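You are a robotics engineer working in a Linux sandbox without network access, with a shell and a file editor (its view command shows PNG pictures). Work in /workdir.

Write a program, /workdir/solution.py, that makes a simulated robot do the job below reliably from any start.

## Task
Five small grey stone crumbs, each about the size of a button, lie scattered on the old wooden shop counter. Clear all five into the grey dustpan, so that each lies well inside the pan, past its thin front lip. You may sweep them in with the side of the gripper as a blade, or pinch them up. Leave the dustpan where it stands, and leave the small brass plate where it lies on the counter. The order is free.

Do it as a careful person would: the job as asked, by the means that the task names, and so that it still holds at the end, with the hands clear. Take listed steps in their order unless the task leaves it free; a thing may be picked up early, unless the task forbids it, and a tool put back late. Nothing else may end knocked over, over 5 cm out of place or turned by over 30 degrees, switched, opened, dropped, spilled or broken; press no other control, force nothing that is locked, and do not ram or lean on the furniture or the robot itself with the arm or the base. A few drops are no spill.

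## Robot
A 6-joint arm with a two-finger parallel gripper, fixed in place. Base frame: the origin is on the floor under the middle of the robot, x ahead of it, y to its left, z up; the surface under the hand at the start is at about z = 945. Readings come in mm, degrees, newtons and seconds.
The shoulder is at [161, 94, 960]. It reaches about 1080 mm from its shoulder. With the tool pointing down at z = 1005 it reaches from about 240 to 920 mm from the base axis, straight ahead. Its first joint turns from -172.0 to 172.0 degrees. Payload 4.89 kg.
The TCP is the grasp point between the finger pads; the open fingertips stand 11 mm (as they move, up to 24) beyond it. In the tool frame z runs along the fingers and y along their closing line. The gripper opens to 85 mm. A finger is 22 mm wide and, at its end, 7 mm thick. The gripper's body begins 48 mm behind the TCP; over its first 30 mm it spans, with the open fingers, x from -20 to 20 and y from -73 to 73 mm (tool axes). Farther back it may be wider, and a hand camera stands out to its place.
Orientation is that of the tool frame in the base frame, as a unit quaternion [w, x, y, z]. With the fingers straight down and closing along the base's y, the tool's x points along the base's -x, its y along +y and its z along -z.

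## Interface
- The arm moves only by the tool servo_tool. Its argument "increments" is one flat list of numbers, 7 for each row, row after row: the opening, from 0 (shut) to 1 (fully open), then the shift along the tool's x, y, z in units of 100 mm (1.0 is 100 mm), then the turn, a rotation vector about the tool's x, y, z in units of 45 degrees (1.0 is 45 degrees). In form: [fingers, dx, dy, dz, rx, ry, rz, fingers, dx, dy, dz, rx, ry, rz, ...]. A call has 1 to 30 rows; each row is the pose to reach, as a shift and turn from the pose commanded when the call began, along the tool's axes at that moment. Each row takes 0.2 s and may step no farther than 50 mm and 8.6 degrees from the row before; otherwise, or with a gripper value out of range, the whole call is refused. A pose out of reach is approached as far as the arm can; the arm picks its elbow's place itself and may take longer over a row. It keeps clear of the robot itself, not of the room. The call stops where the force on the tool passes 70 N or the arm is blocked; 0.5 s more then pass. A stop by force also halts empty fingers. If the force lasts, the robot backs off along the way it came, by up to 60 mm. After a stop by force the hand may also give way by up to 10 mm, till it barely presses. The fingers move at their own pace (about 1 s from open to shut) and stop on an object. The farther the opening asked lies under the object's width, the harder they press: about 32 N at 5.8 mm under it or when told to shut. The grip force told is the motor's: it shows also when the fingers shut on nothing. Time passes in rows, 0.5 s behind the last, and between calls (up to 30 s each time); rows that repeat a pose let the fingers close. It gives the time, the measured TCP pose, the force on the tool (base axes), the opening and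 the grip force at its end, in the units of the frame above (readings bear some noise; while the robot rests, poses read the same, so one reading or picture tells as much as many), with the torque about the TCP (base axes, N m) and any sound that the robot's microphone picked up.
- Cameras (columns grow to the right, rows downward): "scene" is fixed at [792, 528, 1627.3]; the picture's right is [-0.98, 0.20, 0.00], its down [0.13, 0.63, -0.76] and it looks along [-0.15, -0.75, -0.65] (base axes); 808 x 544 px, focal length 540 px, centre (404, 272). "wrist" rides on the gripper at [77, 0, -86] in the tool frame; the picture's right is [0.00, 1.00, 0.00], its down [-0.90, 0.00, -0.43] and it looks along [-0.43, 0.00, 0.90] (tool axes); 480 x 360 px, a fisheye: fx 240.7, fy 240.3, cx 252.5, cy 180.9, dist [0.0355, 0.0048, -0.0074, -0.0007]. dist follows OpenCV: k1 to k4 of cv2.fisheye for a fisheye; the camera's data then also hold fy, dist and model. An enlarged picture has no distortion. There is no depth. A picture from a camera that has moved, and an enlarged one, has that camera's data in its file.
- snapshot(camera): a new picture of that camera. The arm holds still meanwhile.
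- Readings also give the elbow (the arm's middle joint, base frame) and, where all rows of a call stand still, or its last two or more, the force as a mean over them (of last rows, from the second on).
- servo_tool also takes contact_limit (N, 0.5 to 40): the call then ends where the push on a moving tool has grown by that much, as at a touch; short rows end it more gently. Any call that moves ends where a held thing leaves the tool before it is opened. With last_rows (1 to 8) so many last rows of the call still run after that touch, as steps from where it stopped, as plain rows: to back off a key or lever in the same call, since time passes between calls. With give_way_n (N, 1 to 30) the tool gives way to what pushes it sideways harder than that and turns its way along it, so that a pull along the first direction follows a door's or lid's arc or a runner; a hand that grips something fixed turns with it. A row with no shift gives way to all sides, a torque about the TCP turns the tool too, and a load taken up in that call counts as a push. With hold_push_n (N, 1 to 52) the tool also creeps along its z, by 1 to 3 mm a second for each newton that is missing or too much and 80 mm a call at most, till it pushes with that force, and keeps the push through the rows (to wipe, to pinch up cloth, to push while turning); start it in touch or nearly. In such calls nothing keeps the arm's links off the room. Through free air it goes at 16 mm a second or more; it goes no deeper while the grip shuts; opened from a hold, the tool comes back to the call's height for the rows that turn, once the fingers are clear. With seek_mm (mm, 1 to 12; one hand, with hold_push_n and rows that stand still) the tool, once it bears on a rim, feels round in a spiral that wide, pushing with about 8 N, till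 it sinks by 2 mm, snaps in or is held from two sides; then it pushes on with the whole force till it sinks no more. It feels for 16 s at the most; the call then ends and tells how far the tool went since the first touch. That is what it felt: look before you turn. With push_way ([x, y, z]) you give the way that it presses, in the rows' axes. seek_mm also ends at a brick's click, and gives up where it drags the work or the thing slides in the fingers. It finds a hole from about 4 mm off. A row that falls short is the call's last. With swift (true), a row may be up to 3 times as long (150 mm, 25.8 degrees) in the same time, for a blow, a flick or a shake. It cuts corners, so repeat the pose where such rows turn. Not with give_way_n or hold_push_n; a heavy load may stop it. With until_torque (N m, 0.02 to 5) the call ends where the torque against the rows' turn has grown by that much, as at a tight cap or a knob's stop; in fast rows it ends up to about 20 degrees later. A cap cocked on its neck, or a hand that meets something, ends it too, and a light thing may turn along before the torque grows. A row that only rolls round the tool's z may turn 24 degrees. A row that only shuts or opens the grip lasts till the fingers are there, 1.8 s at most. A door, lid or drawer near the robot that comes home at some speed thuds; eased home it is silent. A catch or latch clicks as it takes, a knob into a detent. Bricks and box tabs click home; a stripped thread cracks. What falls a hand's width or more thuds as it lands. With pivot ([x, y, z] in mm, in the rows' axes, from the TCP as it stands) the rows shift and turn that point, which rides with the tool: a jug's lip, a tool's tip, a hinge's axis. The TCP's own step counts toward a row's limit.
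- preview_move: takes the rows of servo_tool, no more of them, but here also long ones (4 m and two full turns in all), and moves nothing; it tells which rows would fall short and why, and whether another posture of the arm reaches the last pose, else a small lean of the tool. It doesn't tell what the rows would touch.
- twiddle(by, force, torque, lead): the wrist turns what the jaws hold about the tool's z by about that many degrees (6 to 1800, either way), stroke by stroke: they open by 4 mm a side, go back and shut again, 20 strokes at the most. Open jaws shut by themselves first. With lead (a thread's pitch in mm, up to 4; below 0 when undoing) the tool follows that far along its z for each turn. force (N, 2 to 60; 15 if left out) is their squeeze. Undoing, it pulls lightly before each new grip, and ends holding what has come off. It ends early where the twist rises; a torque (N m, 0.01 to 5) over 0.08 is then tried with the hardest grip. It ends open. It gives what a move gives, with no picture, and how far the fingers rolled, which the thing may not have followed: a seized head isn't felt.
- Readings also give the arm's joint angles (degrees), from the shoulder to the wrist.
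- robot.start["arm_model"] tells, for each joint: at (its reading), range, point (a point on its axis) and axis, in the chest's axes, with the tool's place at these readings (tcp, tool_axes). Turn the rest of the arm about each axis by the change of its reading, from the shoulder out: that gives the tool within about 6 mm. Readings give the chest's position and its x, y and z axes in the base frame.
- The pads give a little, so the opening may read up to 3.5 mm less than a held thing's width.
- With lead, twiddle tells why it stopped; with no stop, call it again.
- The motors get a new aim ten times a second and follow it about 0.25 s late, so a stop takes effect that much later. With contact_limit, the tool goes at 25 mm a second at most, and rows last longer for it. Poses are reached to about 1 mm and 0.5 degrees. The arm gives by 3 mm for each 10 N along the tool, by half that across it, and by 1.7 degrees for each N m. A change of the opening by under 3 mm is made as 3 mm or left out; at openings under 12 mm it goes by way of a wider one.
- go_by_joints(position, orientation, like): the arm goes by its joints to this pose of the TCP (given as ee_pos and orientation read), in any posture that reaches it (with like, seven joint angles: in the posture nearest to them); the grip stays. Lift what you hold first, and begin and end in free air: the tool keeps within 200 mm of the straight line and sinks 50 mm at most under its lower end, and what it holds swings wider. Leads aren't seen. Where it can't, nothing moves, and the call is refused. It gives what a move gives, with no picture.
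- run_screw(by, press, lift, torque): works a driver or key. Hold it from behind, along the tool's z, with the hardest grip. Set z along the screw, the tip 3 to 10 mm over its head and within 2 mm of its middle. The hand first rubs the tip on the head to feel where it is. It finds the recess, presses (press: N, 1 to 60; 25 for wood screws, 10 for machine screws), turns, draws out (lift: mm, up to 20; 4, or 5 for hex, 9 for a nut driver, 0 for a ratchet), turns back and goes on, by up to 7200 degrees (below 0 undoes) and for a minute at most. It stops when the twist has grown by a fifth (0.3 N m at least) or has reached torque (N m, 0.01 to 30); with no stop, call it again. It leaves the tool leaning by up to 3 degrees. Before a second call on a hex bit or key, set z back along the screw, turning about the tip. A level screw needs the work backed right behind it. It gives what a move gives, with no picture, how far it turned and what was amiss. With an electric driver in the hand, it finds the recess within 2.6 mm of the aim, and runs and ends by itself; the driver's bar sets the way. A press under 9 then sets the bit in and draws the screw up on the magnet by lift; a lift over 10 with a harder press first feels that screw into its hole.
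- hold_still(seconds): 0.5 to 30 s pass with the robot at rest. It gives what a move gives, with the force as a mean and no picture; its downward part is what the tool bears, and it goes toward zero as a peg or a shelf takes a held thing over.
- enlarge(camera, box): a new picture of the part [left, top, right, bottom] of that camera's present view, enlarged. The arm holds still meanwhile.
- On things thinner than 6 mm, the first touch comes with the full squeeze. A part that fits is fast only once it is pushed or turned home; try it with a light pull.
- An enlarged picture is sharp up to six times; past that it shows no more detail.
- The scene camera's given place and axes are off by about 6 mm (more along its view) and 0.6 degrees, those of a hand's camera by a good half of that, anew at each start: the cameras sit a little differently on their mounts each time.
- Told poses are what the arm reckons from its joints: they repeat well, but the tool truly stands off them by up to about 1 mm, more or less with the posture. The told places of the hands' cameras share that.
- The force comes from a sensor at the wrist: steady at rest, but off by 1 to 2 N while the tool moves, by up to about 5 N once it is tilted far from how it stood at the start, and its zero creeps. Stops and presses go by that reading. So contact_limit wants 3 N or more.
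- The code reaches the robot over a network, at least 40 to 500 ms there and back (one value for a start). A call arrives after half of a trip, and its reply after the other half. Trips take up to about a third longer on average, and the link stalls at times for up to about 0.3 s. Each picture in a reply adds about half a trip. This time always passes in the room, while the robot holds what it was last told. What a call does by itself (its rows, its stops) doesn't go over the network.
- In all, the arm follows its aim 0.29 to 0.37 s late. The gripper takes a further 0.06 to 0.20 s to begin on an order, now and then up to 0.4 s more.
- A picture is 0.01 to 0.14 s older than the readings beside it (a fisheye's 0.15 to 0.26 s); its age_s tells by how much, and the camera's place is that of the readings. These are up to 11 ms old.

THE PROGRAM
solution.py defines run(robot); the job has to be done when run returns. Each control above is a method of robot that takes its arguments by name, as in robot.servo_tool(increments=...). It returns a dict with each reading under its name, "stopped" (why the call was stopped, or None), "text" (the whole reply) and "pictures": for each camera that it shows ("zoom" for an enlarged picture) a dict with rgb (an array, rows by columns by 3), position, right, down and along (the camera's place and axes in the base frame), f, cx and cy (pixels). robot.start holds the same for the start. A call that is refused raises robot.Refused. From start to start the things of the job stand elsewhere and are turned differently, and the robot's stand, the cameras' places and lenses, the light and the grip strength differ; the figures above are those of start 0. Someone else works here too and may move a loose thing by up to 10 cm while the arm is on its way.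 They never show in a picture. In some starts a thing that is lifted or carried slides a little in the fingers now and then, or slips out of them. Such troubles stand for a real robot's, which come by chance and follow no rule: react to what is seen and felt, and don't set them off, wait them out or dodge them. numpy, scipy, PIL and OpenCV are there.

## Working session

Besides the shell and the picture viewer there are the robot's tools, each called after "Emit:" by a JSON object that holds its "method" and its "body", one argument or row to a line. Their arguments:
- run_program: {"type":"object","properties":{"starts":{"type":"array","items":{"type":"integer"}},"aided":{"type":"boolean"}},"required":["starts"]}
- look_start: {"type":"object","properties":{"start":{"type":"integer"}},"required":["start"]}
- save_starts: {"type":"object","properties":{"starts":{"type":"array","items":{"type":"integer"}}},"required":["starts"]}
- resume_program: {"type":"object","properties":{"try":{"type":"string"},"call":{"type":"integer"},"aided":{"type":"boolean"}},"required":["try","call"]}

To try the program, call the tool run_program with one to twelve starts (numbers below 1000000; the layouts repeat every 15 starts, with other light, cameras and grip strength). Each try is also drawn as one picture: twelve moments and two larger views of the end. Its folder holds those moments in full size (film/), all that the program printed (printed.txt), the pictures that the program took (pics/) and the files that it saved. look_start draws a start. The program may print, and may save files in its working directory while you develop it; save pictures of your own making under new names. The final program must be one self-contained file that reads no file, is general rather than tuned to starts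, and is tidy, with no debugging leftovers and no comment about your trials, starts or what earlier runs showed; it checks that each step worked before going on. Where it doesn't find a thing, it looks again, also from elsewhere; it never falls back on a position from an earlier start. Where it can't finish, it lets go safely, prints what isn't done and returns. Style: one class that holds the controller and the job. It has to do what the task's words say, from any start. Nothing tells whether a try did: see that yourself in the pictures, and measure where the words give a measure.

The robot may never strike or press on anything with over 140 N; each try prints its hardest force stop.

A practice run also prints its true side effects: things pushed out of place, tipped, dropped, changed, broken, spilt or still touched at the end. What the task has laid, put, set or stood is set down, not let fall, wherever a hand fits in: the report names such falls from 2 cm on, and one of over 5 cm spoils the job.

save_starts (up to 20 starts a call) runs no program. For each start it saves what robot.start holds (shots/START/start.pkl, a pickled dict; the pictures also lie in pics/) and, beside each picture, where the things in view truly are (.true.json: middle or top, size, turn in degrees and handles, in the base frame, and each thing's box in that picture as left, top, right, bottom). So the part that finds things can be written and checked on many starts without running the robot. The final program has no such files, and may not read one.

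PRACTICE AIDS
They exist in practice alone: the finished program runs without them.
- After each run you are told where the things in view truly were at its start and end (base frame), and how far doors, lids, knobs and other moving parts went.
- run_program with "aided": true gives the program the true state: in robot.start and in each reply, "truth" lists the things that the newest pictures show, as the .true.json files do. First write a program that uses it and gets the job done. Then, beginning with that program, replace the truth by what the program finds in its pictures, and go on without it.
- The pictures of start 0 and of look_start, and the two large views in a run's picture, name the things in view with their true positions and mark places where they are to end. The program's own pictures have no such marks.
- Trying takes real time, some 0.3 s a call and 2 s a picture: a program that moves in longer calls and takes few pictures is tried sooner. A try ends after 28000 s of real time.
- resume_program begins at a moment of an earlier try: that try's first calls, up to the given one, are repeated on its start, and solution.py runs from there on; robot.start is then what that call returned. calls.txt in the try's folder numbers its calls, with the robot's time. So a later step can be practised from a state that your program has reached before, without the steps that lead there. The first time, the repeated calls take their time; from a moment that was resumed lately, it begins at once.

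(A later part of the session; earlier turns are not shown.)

Emit:
{"method": "run_program", "body": {
  "starts": [12,13,8,5,2,0],
  "aided": true
}}

```text
start 12: the program ran to its end; ended at 1008 s after 747 calls; force stops 0; side effects: none; picture: runs/015_start12/film.png
truly, at the start (base frame, mm): screed lump middle [639.0, 16.0, 949.0], turned 104.0 degrees; dustpan middle [764.0, -457.0, 977.0], turned -151.0 degrees; screed lump middle [717.0, -112.0, 950.0], turned -62.0 degrees; screed lump middle [593.0, 35.0, 950.0], turned -122.0 degrees; screed lump middle [806.0, 149.0, 950.0], turned -140.0 degrees; screed lump middle [725.0, -174.0, 950.0], turned -54.0 degrees; brass hanger plate middle [547.0, -118.0, 946.0], turned 135.0 degrees
truly, at the end (base frame, mm): screed lump middle [633.0, 14.0, 949.0], turned 137.0 degrees; dustpan middle [764.0, -457.0, 977.0], turned -151.0 degrees; screed lump middle [701.0, -88.0, 949.0], turned 21.0 degrees; screed lump middle [588.0, 17.0, 950.0], turned -135.0 degrees; screed lump middle [742.0, 178.0, 949.0], turned 87.0 degrees; screed lump middle [729.0, -181.0, 950.0], turned -50.0 degrees; brass hanger plate middle [547.0, -118.0, 946.0], turned 135.0 degrees

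start 13: the program ran to its end; ended at 994 s after 701 calls; force stops 0; side effects: none; picture: runs/015_start13/film.png
truly, at the start (base frame, mm): screed lump middle [599.0, -219.0, 949.0], turned -23.0 degrees; dustpan middle [450.0, -672.0, 977.0], turned 42.0 degrees; screed lump middle [430.0, -84.0, 950.0], turned -7.0 degrees; screed lump middle [148.0, -386.0, 950.0], turned -149.0 degrees; screed lump middle [539.0, -19.0, 950.0], turned 16.0 degrees; screed lump middle [644.0, -385.0, 950.0], turned 90.0 degrees; brass hanger plate middle [259.0, -335.0, 946.0], turned 135.0 degrees
truly, at the end (base frame, mm): screed lump middle [606.0, -211.0, 949.0], turned 18.0 degrees; dustpan middle [450.0, -672.0, 977.0], turned 42.0 degrees; screed lump middle [423.0, -104.0, 950.0], turned -102.0 degrees; screed lump middle [133.0, -390.0, 950.0], turned 167.0 degrees; screed lump middle [531.0, -61.0, 949.0], turned 56.0 degrees; screed lump middle [640.0, -390.0, 950.0], turned -13.0 degrees; brass hanger plate middle [259.0, -335.0, 946.0], turned 135.0 degrees

start 8: the program ran to its end; ended at 791 s after 601 calls; force stops 0; side effects: none; picture: runs/015_start8/film.png
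truly, at the start (base frame, mm): screed lump middle [554.0, -141.0, 949.0], turned 134.0 degrees; dustpan middle [596.0, -509.0, 977.0], turned 176.0 degrees; screed lump middle [644.0, -41.0, 950.0], turned -25.0 degrees; screed lump middle [602.0, -134.0, 950.0], turned 47.0 degrees; screed lump middle [748.0, -194.0, 950.0], turned 150.0 degrees; screed lump middle [839.0, -314.0, 950.0], turned -19.0 degrees; brass hanger plate middle [384.0, -186.0, 946.0], turned 135.0 degrees
truly, at the end (base frame, mm): screed lump middle [579.0, -125.0, 949.0], turned -175.0 degrees; dustpan middle [596.0, -509.0, 977.0], turned 176.0 degrees; screed lump middle [644.0, -45.0, 950.0], turned 51.0 degrees; screed lump middle [611.0, -134.0, 950.0], turned 30.0 degrees; screed lump middle [786.0, -180.0, 950.0], turned 131.0 degrees; screed lump middle [839.0, -314.0, 950.0], turned -19.0 degrees; brass hanger plate middle [384.0, -186.0, 946.0], turned 135.0 degrees

start 5: the program ran to its end; ended at 1129 s after 720 calls; force stops 0; side effects: none; picture: runs/015_start5/film.png
truly, at the start (base frame, mm): screed lump middle [403.0, -374.0, 949.0], turned -21.0 degrees; dustpan middle [305.0, -774.0, 977.0], turned 61.0 degrees; screed lump middle [734.0, -129.0, 950.0], turned -101.0 degrees; screed lump middle [529.0, -260.0, 950.0], turned -127.0 degrees; screed lump middle [555.0, -427.0, 950.0], turned -8.0 degrees; screed lump middle [688.0, -530.0, 950.0], turned -149.0 degrees; brass hanger plate middle [339.0, -396.0, 946.0], turned 135.0 degrees
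truly, at the end (base frame, mm): screed lump middle [411.0, -376.0, 949.0], turned -4.0 degrees; dustpan middle [305.0, -774.0, 977.0], turned 61.0 degrees; screed lump middle [717.0, -123.0, 950.0], turned -82.0 degrees; screed lump middle [521.0, -270.0, 950.0], turned -142.0 degrees; screed lump middle [565.0, -495.0, 949.0], turned -18.0 degrees; screed lump middle [691.0, -531.0, 950.0], turned -140.0 degrees; brass hanger plate middle [339.0, -396.0, 946.0], turned 135.0 degrees

start 2: the program ran to its end; ended at 1121 s after 678 calls; force stops 0; side effects: none; picture: runs/015_start2/film.png
truly, at the start (base frame, mm): screed lump middle [721.0, -281.0, 949.0], turned 13.0 degrees; dustpan middle [681.0, -572.0, 977.0], turned 97.0 degrees; screed lump middle [552.0, -45.0, 950.0], turned 83.0 degrees; screed lump middle [401.0, -236.0, 950.0], turned -80.0 degrees; screed lump middle [674.0, -148.0, 950.0], turned 141.0 degrees; screed lump middle [836.0, -304.0, 950.0], turned 93.0 degrees
truly, at the end (base frame, mm): screed lump middle [725.0, -275.0, 949.0], turned 2.0 degrees; dustpan middle [681.0, -572.0, 977.0], turned 97.0 degrees; screed lump middle [566.0, -49.0, 950.0], turned 89.0 degrees; screed lump middle [381.0, -232.0, 950.0], turned -130.0 degrees; screed lump middle [672.0, -131.0, 949.0], turned -110.0 degrees; screed lump middle [815.0, -305.0, 950.0], turned 99.0 degrees

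start 0: the program ran to its end; ended at 1088 s after 702 calls; force stops 0; side effects: none; picture: runs/015_start0/film.png
truly, at the start (base frame, mm): screed lump middle [838.0, -199.0, 949.0], turned 92.0 degrees; dustpan middle [656.0, -313.0, 977.0], turned -55.0 degrees; screed lump middle [797.0, -149.0, 950.0], turned 87.0 degrees; screed lump middle [768.0, 52.0, 950.0], turned -173.0 degrees; screed lump middle [847.0, 156.0, 950.0], turned -40.0 degrees; screed lump middle [808.0, -91.0, 950.0], turned -120.0 degrees; brass hanger plate middle [544.0, -121.0, 946.0], turned 135.0 degrees
truly, at the end (base frame, mm): screed lump middle [761.0, -164.0, 949.0], turned 115.0 degrees; dustpan middle [656.0, -313.0, 977.0], turned -55.0 degrees; screed lump middle [819.0, -144.0, 950.0], turned 150.0 degrees; screed lump middle [767.0, 65.0, 950.0], turned -176.0 degrees; screed lump middle [846.0, 162.0, 950.0], turned -91.0 degrees; screed lump middle [810.0, -89.0, 950.0], turned -109.0 degrees; brass hanger plate middle [544.0, -121.0, 946.0], turned 135.0 degrees
```

```bash
cd /workdir; cat > dev/pm3.py <<'E'
import glob,sys,collections
D=collections.defaultdict(list); tot=collections.Counter()
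for f in sorted(glob.glob(sys.argv[1]+'/log.txt')):
    for l in open(f):
        t=l.split()
        if t[0]!='R': continue
        k,off,mode,tilt,up=int(t[1]),int(t[2]),t[3],int(t[4]),t[5]=='UP'
        if tilt>20: continue
        D[k,off,mode].append('%s%.0f/%s'%('+' if up else '.',float(t[6][1:]),t[7][1:])); tot[mode,up]+=1
for k,off in sorted({x[:2] for x in D}):
    print('%d %3d'%(k,off),' | '.join(m+' '+' '.join(D[k,off,m]).ljust(42) for m in 'LMF'))
print(tot)
E
python3 dev/pm3.py 'runs/015*'
```

```text
24 -50 L +18/9 +19/4 +19/8 +19/5                    | M .19/18 .19/18 .19/16 .19/16 .19/17         | F .18/32 .18/30 .19/24 .18/36               
24   0 L +15/7 +15/3 +15/6 +15/2 +15/2              | M +15/17 .15/19 +15/16 +15/17                | F +15/32 +15/37                             
24  55 L .19/3 .18/3 +19/8 +19/6                    | M +18/18 +18/20 +18/16 +18/18                | F .18/32 +18/37                             
27 -50 L +21/7 +21/2 +21/3 +21/3 .22/2 +21/2        | M .21/30 +21/18 .22/19 .21/16 .21/23 .21/27  | F .21/32 .21/37 +21/41 .21/30 +22/24 .21/36 
27   0 L +18/8 +17/3 +18/3 +18/5 +18/3 +18/3        | M +18/17 +18/18 +17/18 +17/17 +18/16 +18/17  | F +17/32 +17/37 +17/40 +17/29 +17/24 +17/37 
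27  55 L .20/2 .13/0 .20/2 .22/5 .22/2 .28/0        | M .18/19 .21/21 .22/17 .22/19 .22/18 .21/16  | F .14/31 .18/37 .19/41 .17/28 .20/24 .20/37 
29 -55 L +20/2 .20/2 +20/3 .20/2 +20/3              | M +20/18 +20/17 .21/17 .21/18 .21/18         | F .20/31 .20/41 .20/30 .20/24 +20/37        
29 -40 L +20/2 +20/3 +20/5 +20/8 +20/6              | M +20/18 +20/18 +20/16 +20/18 +20/18         | F .20/32 .20/41 .20/30 +20/24 +20/37        
29   0 L .18/1 .19/2 .19/4 .21/2 .19/6              | M .17/18 .19/17 .18/15 .18/16 .19/16         | F .14/32 .16/41 .16/30 .16/24 .15/37        
29  45 L .22/8 .24/4 .22/4 .22/8 .22/2              | M .22/18 .22/18 .22/16 .22/16 .22/18         | F .21/31 .22/41 .22/30 .22/24 .21/37        
29  60 L +23/3 +23/3 +23/2 +23/3 +23/3              | M .23/18 .23/18 +23/18 .23/17 .23/16 +23/16  | F .22/32 .23/41 .22/29 .23/24 +23/37        
30 -50 L .25/0 .25/0 .26/3 .25/1 .25/1              | M .26/16 .26/18 +26/17 .26/16 .26/18         | F .24/32 +24/37 +25/41 .24/30 +25/24        
30   0 L +22/2 +22/3 +22/4 +22/6 +22/8              | M +22/17 .22/35 .22/17 .22/28 +22/23         | F +22/32 +22/36 +22/41 .22/30 +22/24        
30  55 L +23/2 +23/3 +23/3 .23/2 +23/2              | M .23/17 .23/35 .23/18 +23/28 +23/24         | F +23/32 +23/36 +23/42 +23/29 +23/24        
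32 -55 L .25/2 .25/2 .25/2 .25/2 .24/0 +26/6        | M .26/18 .24/18 .26/20 .26/17 .25/16 .26/17  | F .25/31 .24/37 .24/41 .25/30 .26/24 .24/37 
32 -40 L +24/3 +25/3 +25/7 +24/3 +25/10 +25/3       | M +24/17 +24/17 +24/18 .24/20 .24/23 .24/18  | F .24/32 .24/37 .24/41 .24/30 .24/23 .24/37 
32   0 L .19/3 .19/3 .19/3 .19/2 .19/2 +19/6        | M +19/18 +19/17 +19/17 +19/17 +19/18 +19/18  | F .19/32 +18/37 +18/40 .19/30 .19/24 +19/36 
32  45 L +21/3 +21/3 +21/3 +21/4 +21/2 +21/3        | M +21/19 +21/18 .22/18 +21/18 +22/12 +21/18  | F .21/32 .21/37 .21/41 .21/30 .21/24 .21/36 
32  60 L +21/8 +21/2 +20/2 +21/3 +21/3 +20/3        | M +21/19 +20/17 +21/18 +20/17 .22/18 +21/18  | F .20/32 .20/37 .20/41 .20/30 .20/24 .20/37 
Counter({('F', False): 66, ('L', True): 64, ('M', False): 55, ('M', True): 47, ('L', False): 37, ('F', True): 30})
```

```bash
cd /workdir && wc -l dev/*.py && cat dev/A.py
```

```text
   335 dev/A.py
   541 dev/B.py
    68 dev/W.py
    31 dev/X0.py
    41 dev/X1.py
    19 dev/a.py
   124 dev/collect1.py
    94 dev/collect2.py
    27 dev/common.py
   876 dev/cur.py
   101 dev/exp1.py
    93 dev/exp2.py
    26 dev/lay.py
     9 dev/mont.py
   283 dev/part1.py
    87 dev/part2.py
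    15 dev/pm.py
    12 dev/pm2.py
    12 dev/pm3.py
    16 dev/summ.py
    19 dev/t1.py
    35 dev/t2.py
    17 dev/t3.py
     8 dev/tab.py
  2889 total
"""Pinch five stone crumbs off the counter and set them down inside the dustpan."""
from itertools import product
from types import SimpleNamespace

import cv2
import numpy as np
from scipy import ndimage
from scipy.sparse.csgraph import shortest_path
from scipy.spatial.transform import Rotation

CRUMBS = 5
CRUMB_HEIGHT, CRUMB_MAX_LENGTH = 12.0, 44.0
COUNTER_Z = 945.0
UP = np.array([0.0, 0.0, 1.0])

# The arm and the hand (mm).
SHOULDER = np.array([60.0, 0.0, 960.0])
WRIST_BACK, WRIST_SIDE, WRIST_OUT = 242.0, 127.0, 100.0
MAX_STRETCH = 795.0
WORK_RADIUS = 1000.0
FULL_OPENING, OPENING_SPARE = 85.0, 14.0
FINGER_HALF_WIDTH, FINGER_THICKNESS, TIP_LENGTH = 11.0, 7.0, 24.0
ROWS_PER_CALL, TURN_PER_ROW = 24, np.radians(7)

# The dustpan (mm): x runs from the middle of its back wall to the lip's edge.
PAN_LENGTH, PAN_HALF_WIDTH, PAN_FLOOR = 213.0, 121.0, 4.0
LIP_START, WELL_INSIDE = 170.0, 135.0
WALL_X, WALL_HEIGHT = (0.0, 50.0, PAN_LENGTH), (47.0, 47.0, 1.0)
HANDLE_LENGTH, HANDLE_HALF_WIDTH, HANDLE_HEIGHT = 129.0, 12.0, (42.0, 62.0)
PAN_MIDDLE = np.array([80.0, 0.0])
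PAN_BLUENESS = 0.18

# How far the fingertips stay from a place that the wrist camera looks at (mm).
CLOSE_LOOK, PAN_LOOK, WIDE_LOOK = 85.0, 180.0, 215.0
# A crumb is carried just clear of what lies below, so that a slip is no real fall (mm).
CARRY_CLEARANCE = 13.0

# How crisp a crumb's edges are at least, in units of the picture's grain.
FAINT, CLEAR = 11.0, 15.0
MAX_FETCHES, MAX_PINCHES_AT_A_PLACE = 60, 12


class CrumbClearer:
    """Finds the pan and the crumbs in pictures, and moves the crumbs one at a time.

    A posture of the hand is the array (x, y, z of the TCP, yaw, lean).
    """

    def __init__(self, robot):
        self.robot = robot
        self.state = robot.start
        self.opening = FULL_OPENING
        self.camera_shift = np.zeros(3)   # error of the wrist camera's place, tool axes
        self.scene_shift = np.zeros(3)    # error of the scene camera's place, base axes
        self.calibrated = False
        self.home = self.present_posture()
        self.first_pose = self.pose()
        self.first_views = {camera: self.prepare(picture, camera)
                            for camera, picture in robot.start["pictures"].items()}
        self.counter_blue = {}            # the counter's blueness, for each camera
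        self.counter = None               # normal, near edge, far edge
        self.pan = None                   # x, y, yaw
        self.brass = np.empty((0, 2))     # points of the brass plate
        self.inside = []                  # crumbs seen well inside the pan
        self.loose = []                   # crumbs still to be fetched, the next one last
        self.bare = []                    # places that proved to hold no crumb
        self.failures = []                # place and yaw of each failed pinch

    # ---------------------------------------------------------------- geometry

    @staticmethod
    def turn(angle):
        return np.array([[np.cos(angle), -np.sin(angle)], [np.sin(angle), np.cos(angle)]])

    @staticmethod
    def at_height(xy, height):
        """Points that lie so high over the counter."""
        xy = np.asarray(xy, float)
        z = np.broadcast_to(COUNTER_Z + np.asarray(height, float), xy.shape[:-1])
        return np.concatenate([xy, z[..., None]], axis=-1)

    def from_pan(self, local, pan=None):
        pan = self.pan if pan is None else pan
        return np.asarray(local, float) @ self.turn(pan[2]).T + pan[:2]

    def to_pan(self, xy):
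        return (np.asarray(xy, float) - self.pan[:2]) @ self.turn(self.pan[2])

    def over_pan(self, xy, margin=0.0):
        local = self.to_pan(xy)
        return ((local[..., 0] > -margin) & (local[..., 0] < PAN_LENGTH + margin)
                & (abs(local[..., 1]) < PAN_HALF_WIDTH + margin))

    def over_counter(self, xy, margin=0.0):
        normal, near, far = self.counter
        depth = np.asarray(xy) @ normal
        return (depth > near + margin) & (depth < far - margin)

    @staticmethod
    def radius(xy):
        return np.linalg.norm(np.asarray(xy) - SHOULDER[:2], axis=-1)

    @staticmethod
    def bearing(xy):
        return np.arctan2(xy[1] - SHOULDER[1], xy[0] - SHOULDER[0])

    @staticmethod
    def tip_length(opening):
        """How far the fingertips stand beyond the TCP; they swing out as the jaws shut."""
        return np.sqrt(57.0 ** 2 - (opening / 2 - 6.2) ** 2) - 32.5

    def pose(self):
        w, x, y, z = self.state["orientation"]
        return np.array(self.state["ee_pos"], float), Rotation.from_quat([x, y, z, w])

    # ---------------------------------------------------------------- pictures

    def look(self, camera, box=None):
        """A new picture, enlarged if a box is given, with its camera's place corrected."""
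        if box is None:
            picture = self.robot.snapshot(camera=camera)["pictures"][camera]
        else:
            box = [int(v) for v in box]
            picture = self.robot.enlarge(camera=camera, box=box)["pictures"]["zoom"]
        return self.prepare(picture, camera)

    def prepare(self, picture, camera):
        shift = self.scene_shift if camera == "scene" else self.pose()[1].apply(self.camera_shift)
        view = SimpleNamespace(**picture, camera=camera, fisheye=picture.get("model") == "fisheye")
        view.position = np.asarray(view.position, float) + shift
        view.axes = np.array([view.right, view.down, view.along], float)
        view.rgb = view.rgb.astype(np.float32)
        return view

    @staticmethod
    def project(view, points):
        """Pixels (column, row) of points in the base frame."""
        x, y, z = np.moveaxis((points - view.position) @ view.axes.T, -1, 0)
        if view.fisheye:
            off_axis = np.hypot(x, y) + 1e-9
            angle = np.arctan2(off_axis, z)
            bent = angle * (1 + sum(k * angle ** (2 * i + 2) for i, k in enumerate(view.dist)))
            scale = np.where(angle < 1.1, bent / off_axis, 1e3)
        else:
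            scale = 1 / np.maximum(z, 1e-3)
        fy = getattr(view, "fy", view.f)
        return np.stack([view.cx + view.f * x * scale, view.cy + fy * y * scale], axis=-1) - 0.5

    @staticmethod
    def rays(view, columns, rows):
        """Directions through pixels of a picture without distortion."""
        x, y = (columns + 0.5 - view.cx) / view.f, (rows + 0.5 - view.cy) / view.f
        return np.stack([x, y, np.ones_like(x)], axis=-1) @ view.axes

    @staticmethod
    def along_rays(view, rays, height):
        """Where rays from the camera come down to a height over the counter."""
        length = (COUNTER_Z + height - view.position[2]) / np.minimum(rays[..., 2], -1e-6)
        return view.position[:2] + rays[..., :2] * length[..., None]

    @staticmethod
    def colours(rgb):
        """Brightness, blueness and redness; the last two hardly change in a shadow."""
        red, green, blue = np.moveaxis(rgb + 2.0, -1, 0)
        return (red + green + blue) / 3, np.log(2 * blue / (red + green)), np.log(red / green)

    def unhidden(self, view, points):
        """Which points the robot leaves free to the camera's sight."""
        tcp, tool = self.pose()
        sight = points - view.position
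        if view.camera == "wrist":
            tip = self.tip_length(self.state["width"]) + (16 if self.holding() else 3)
            edge = tcp + tool.apply([FINGER_HALF_WIDTH, 0, tip]) - view.position
            return sight @ np.cross(edge, tool.apply([0, 1, 0])) < 0
        sight = sight / np.linalg.norm(sight, axis=-1, keepdims=True)
        elbow, wrist = np.array(self.state["elbow"]), tcp - WRIST_BACK * tool.apply(UP)
        free = np.ones(points.shape[:-1], bool)
        links = ((SHOULDER, elbow, 130), (elbow, wrist, 150), (wrist, tcp - 50 * tool.apply(UP), 100))
        for first, last, girth in links:
            for centre in np.linspace(first, last, 7) - view.position:
                free &= centre @ centre - np.maximum(sight @ centre, 0) ** 2 > girth ** 2
        return free

    def holding(self):
        return self.opening == 0 and self.state["width"] > 5

    def flatten(self, view, centre, half, step, height=0.0):
        """The picture as a map, seen from above, of a level square about `centre`."""
        line = np.arange(-half, half, step)
        xy = np.stack(np.meshgrid(line, line), axis=-1) + centre
        points = self.at_height(xy, height)
        pixels = self.project(view, points).astype(np.float32)
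        smooth = cv2.GaussianBlur(view.rgb, (0, 0), 0.8)
        rgb = cv2.remap(smooth, pixels, None, cv2.INTER_LINEAR, borderMode=cv2.BORDER_REPLICATE)
        in_frame = ((pixels > 0) & (pixels < np.array(view.rgb.shape[1::-1]) - 1)).all(axis=-1)
        light, blue, red = self.colours(rgb)
        seen = in_frame & (light > 12) & self.unhidden(view, points)
        return SimpleNamespace(xy=xy, step=step, seen=seen, light=light, blue=blue, red=red)

    # ---------------------------------------------------------------- counter and pan

    def find_counter(self, view):
        """The counter is the straight band of even colour that fills most of the arm's reach."""
        chart = self.flatten(view, SHOULDER[:2], 1200, 5)
        radius = self.radius(chart.xy)
        seen = chart.seen & (radius < 1200)
        reach = seen & (radius > 450) & (radius < 850)
        if reach.sum() < 1000:
            return False
        tints = np.stack([chart.blue / 0.07, chart.red / 0.04], axis=-1)
        usual = max(tints[reach][::reach.sum() // 50],
                    key=lambda tint: (np.linalg.norm(tints[reach] - tint, axis=-1) < 0.5).sum())
        wood = np.linalg.norm(tints - usual, axis=-1) < 1.0
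        votes = np.where(wood, 1.0, -0.5)[seen]
        best, band = -np.inf, None
        for angle in np.radians(np.arange(-90, 90, 0.5)):
            normal = self.turn(angle)[:, 0]
            bins = (chart.xy[seen] @ normal / chart.step).clip(0).astype(int)
            total = np.cumsum(np.bincount(bins, votes))
            far = np.argmax(total - np.minimum.accumulate(total))
            near = np.argmin(total[:far + 1])
            if total[far] - total[near] > best:
                best = total[far] - total[near]
                band = normal, (near + 1) * chart.step, (far + 1) * chart.step
        if band[2] - band[1] > 300:
            self.counter = band
            self.counter_blue[view.camera] = np.median(chart.blue[reach & wood])
        return self.counter is not None

    def pan_outlines(self, view, pan):
        """The pan's body, handle and lip as the camera sees them against the counter."""
        body = [(x, side * PAN_HALF_WIDTH, z) for side in (-1, 1)
                for x, z in zip((0.0,) + WALL_X, (0.0,) + WALL_HEIGHT)]
        handle = [(x, side * HANDLE_HALF_WIDTH, z) for side in (-1, 1)
                  for x in (-HANDLE_LENGTH, 0.0) for z in HANDLE_HEIGHT]
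        lip = [(x, side * PAN_HALF_WIDTH, z) for side in (-1, 1)
               for x, z in ((LIP_START, PAN_FLOOR), (PAN_LENGTH, 0.0))]
        outlines = []
        for part in map(np.array, (body, handle, lip)):
            corners = self.at_height(self.from_pan(part[:, :2], pan), part[:, 2])
            outlines.append(self.along_rays(view, corners - view.position, 0.0))
        return outlines

    @staticmethod
    def fill(chart, outlines):
        mask = np.zeros(chart.seen.shape, np.uint8)
        for outline in outlines:
            corners = np.round(16 * (outline - chart.xy[0, 0]) / chart.step).astype(np.int32)
            cv2.fillConvexPoly(mask, cv2.convexHull(corners), 1, shift=4)
        return mask

    def fit_pan(self, view, guess=None):
        """Lay the pan's outline over its grey body and dark lip. None if it is not in view."""
        chart = self.flatten(view, SHOULDER[:2], WORK_RADIUS + 100, 6)
        seen = chart.seen & self.over_counter(chart.xy, 20)
        if view.camera not in self.counter_blue:
            bare = seen if guess is None else seen & ~self.over_pan(chart.xy, 40)
            if bare.sum() < 500:
                return None
            self.counter_blue[view.camera] = np.median(chart.blue[bare])
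        if guess is None:
            grey = seen & (chart.blue - self.counter_blue[view.camera] > PAN_BLUENESS / 2)
            density = cv2.GaussianBlur(grey.astype(np.float32), (0, 0), 70 / chart.step)
            centre = chart.xy[np.unravel_index(density.argmax(), density.shape)]
            starts = [(*centre, yaw) for yaw in np.radians(np.arange(0, 360, 20))]
        else:
            centre = self.from_pan(PAN_MIDDLE, guess)
            starts = [(*centre, guess[2])]
        chart = self.flatten(view, centre, 340, 2.0)
        seen = chart.seen & self.over_counter(chart.xy, 8)
        if seen.sum() < 2000:
            return None
        blue = chart.blue - self.counter_blue[view.camera]
        grey = (seen * np.clip((blue - PAN_BLUENESS / 2) / 0.04, -1, 1)).astype(np.float32)
        shade = chart.light / np.percentile(chart.light[seen], 60)
        dark = (seen * np.clip((0.62 - shade) / 0.1, -1, 1)).astype(np.float32)

        def pose_of(middle):
            return np.array([*(middle[:2] - self.turn(middle[2]) @ PAN_MIDDLE), middle[2]])

        def score(middle):
            *solid, lip = self.pan_outlines(view, pose_of(middle))
            return (cv2.sumElems(grey * self.fill(chart, solid))[0]
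                    + cv2.sumElems(dark * self.fill(chart, [lip]))[0])

        def climb(middle, strides):
            best = score(middle)
            for stride in strides:
                moves = np.vstack([np.eye(3), -np.eye(3)]) * [stride, stride, stride / 120]
                for _ in range(20):
                    gain, k = max((score(middle + move) - best, k) for k, move in enumerate(moves))
                    if gain <= 2 * stride:
                        break
                    middle, best = middle + moves[k], best + gain
            return best, middle

        _, middle = max((climb(np.array(start), (24, 12)) for start in starts), key=lambda c: c[0])
        pan = pose_of(climb(middle, (6, 3, 1.5, 0.7))[1])
        *solid, lip = self.pan_outlines(view, pan)
        body, lip = (seen & (self.fill(chart, part) > 0) for part in (solid, [lip]))
        if body.sum() * chart.step ** 2 < 15000 or grey[body].mean() < 0.5:
            return None
        if lip.sum() > 500 and dark[lip].mean() < -0.5:
            return None
        return pan

    def calibrate_wrist_camera(self):
        """Find where the camera truly sits, from where it sees the two open fingertips."""
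        view = self.look("wrist", (125, 170, 380, 275))
        light, blue, _ = self.colours(cv2.GaussianBlur(view.rgb, (0, 0), 0.8))
        counter = cv2.dilate(cv2.medianBlur(light.astype(np.uint8), 9), np.ones((25, 25)))
        fingers = (light < 0.7 * counter) | (blue - self.counter_blue["wrist"] > PAN_BLUENESS / 2)
        labels, _ = ndimage.label(ndimage.binary_opening(fingers, iterations=2))
        tcp, tool = self.pose()
        width = self.state["width"]
        across, offsets = [], []
        for side in (-1, 1):
            tip = tcp + tool.apply([FINGER_HALF_WIDTH, side * (width + FINGER_THICKNESS) / 2,
                                    self.tip_length(width)])
            column, row = self.project(view, tip + tool.apply([0, 0, -12])).astype(int)
            near = labels[max(row - 15, 0):row + 15, max(column - 15, 0):column + 15]
            if not near.any():
                return
            rows, columns = np.nonzero(labels == np.bincount(near[near > 0]).argmax())
            top = np.sort(rows)[10]
            end = columns[(rows > top + 1) & (rows < top + 6)]
            if not 0.5 < np.ptp(end) * np.linalg.norm(tip - view.position) / view.f / FINGER_THICKNESS < 2:
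                return
            ray = self.rays(view, end.mean(), top - 0.5)
            across.append(np.eye(3) - np.outer(ray, ray) / (ray @ ray))
            offsets.append(across[-1] @ (tip - view.position))
        shift = tool.inv().apply(np.linalg.solve(sum(across), sum(offsets)))
        if np.linalg.norm(shift) < 15:
            self.camera_shift += shift
            self.calibrated = True
```

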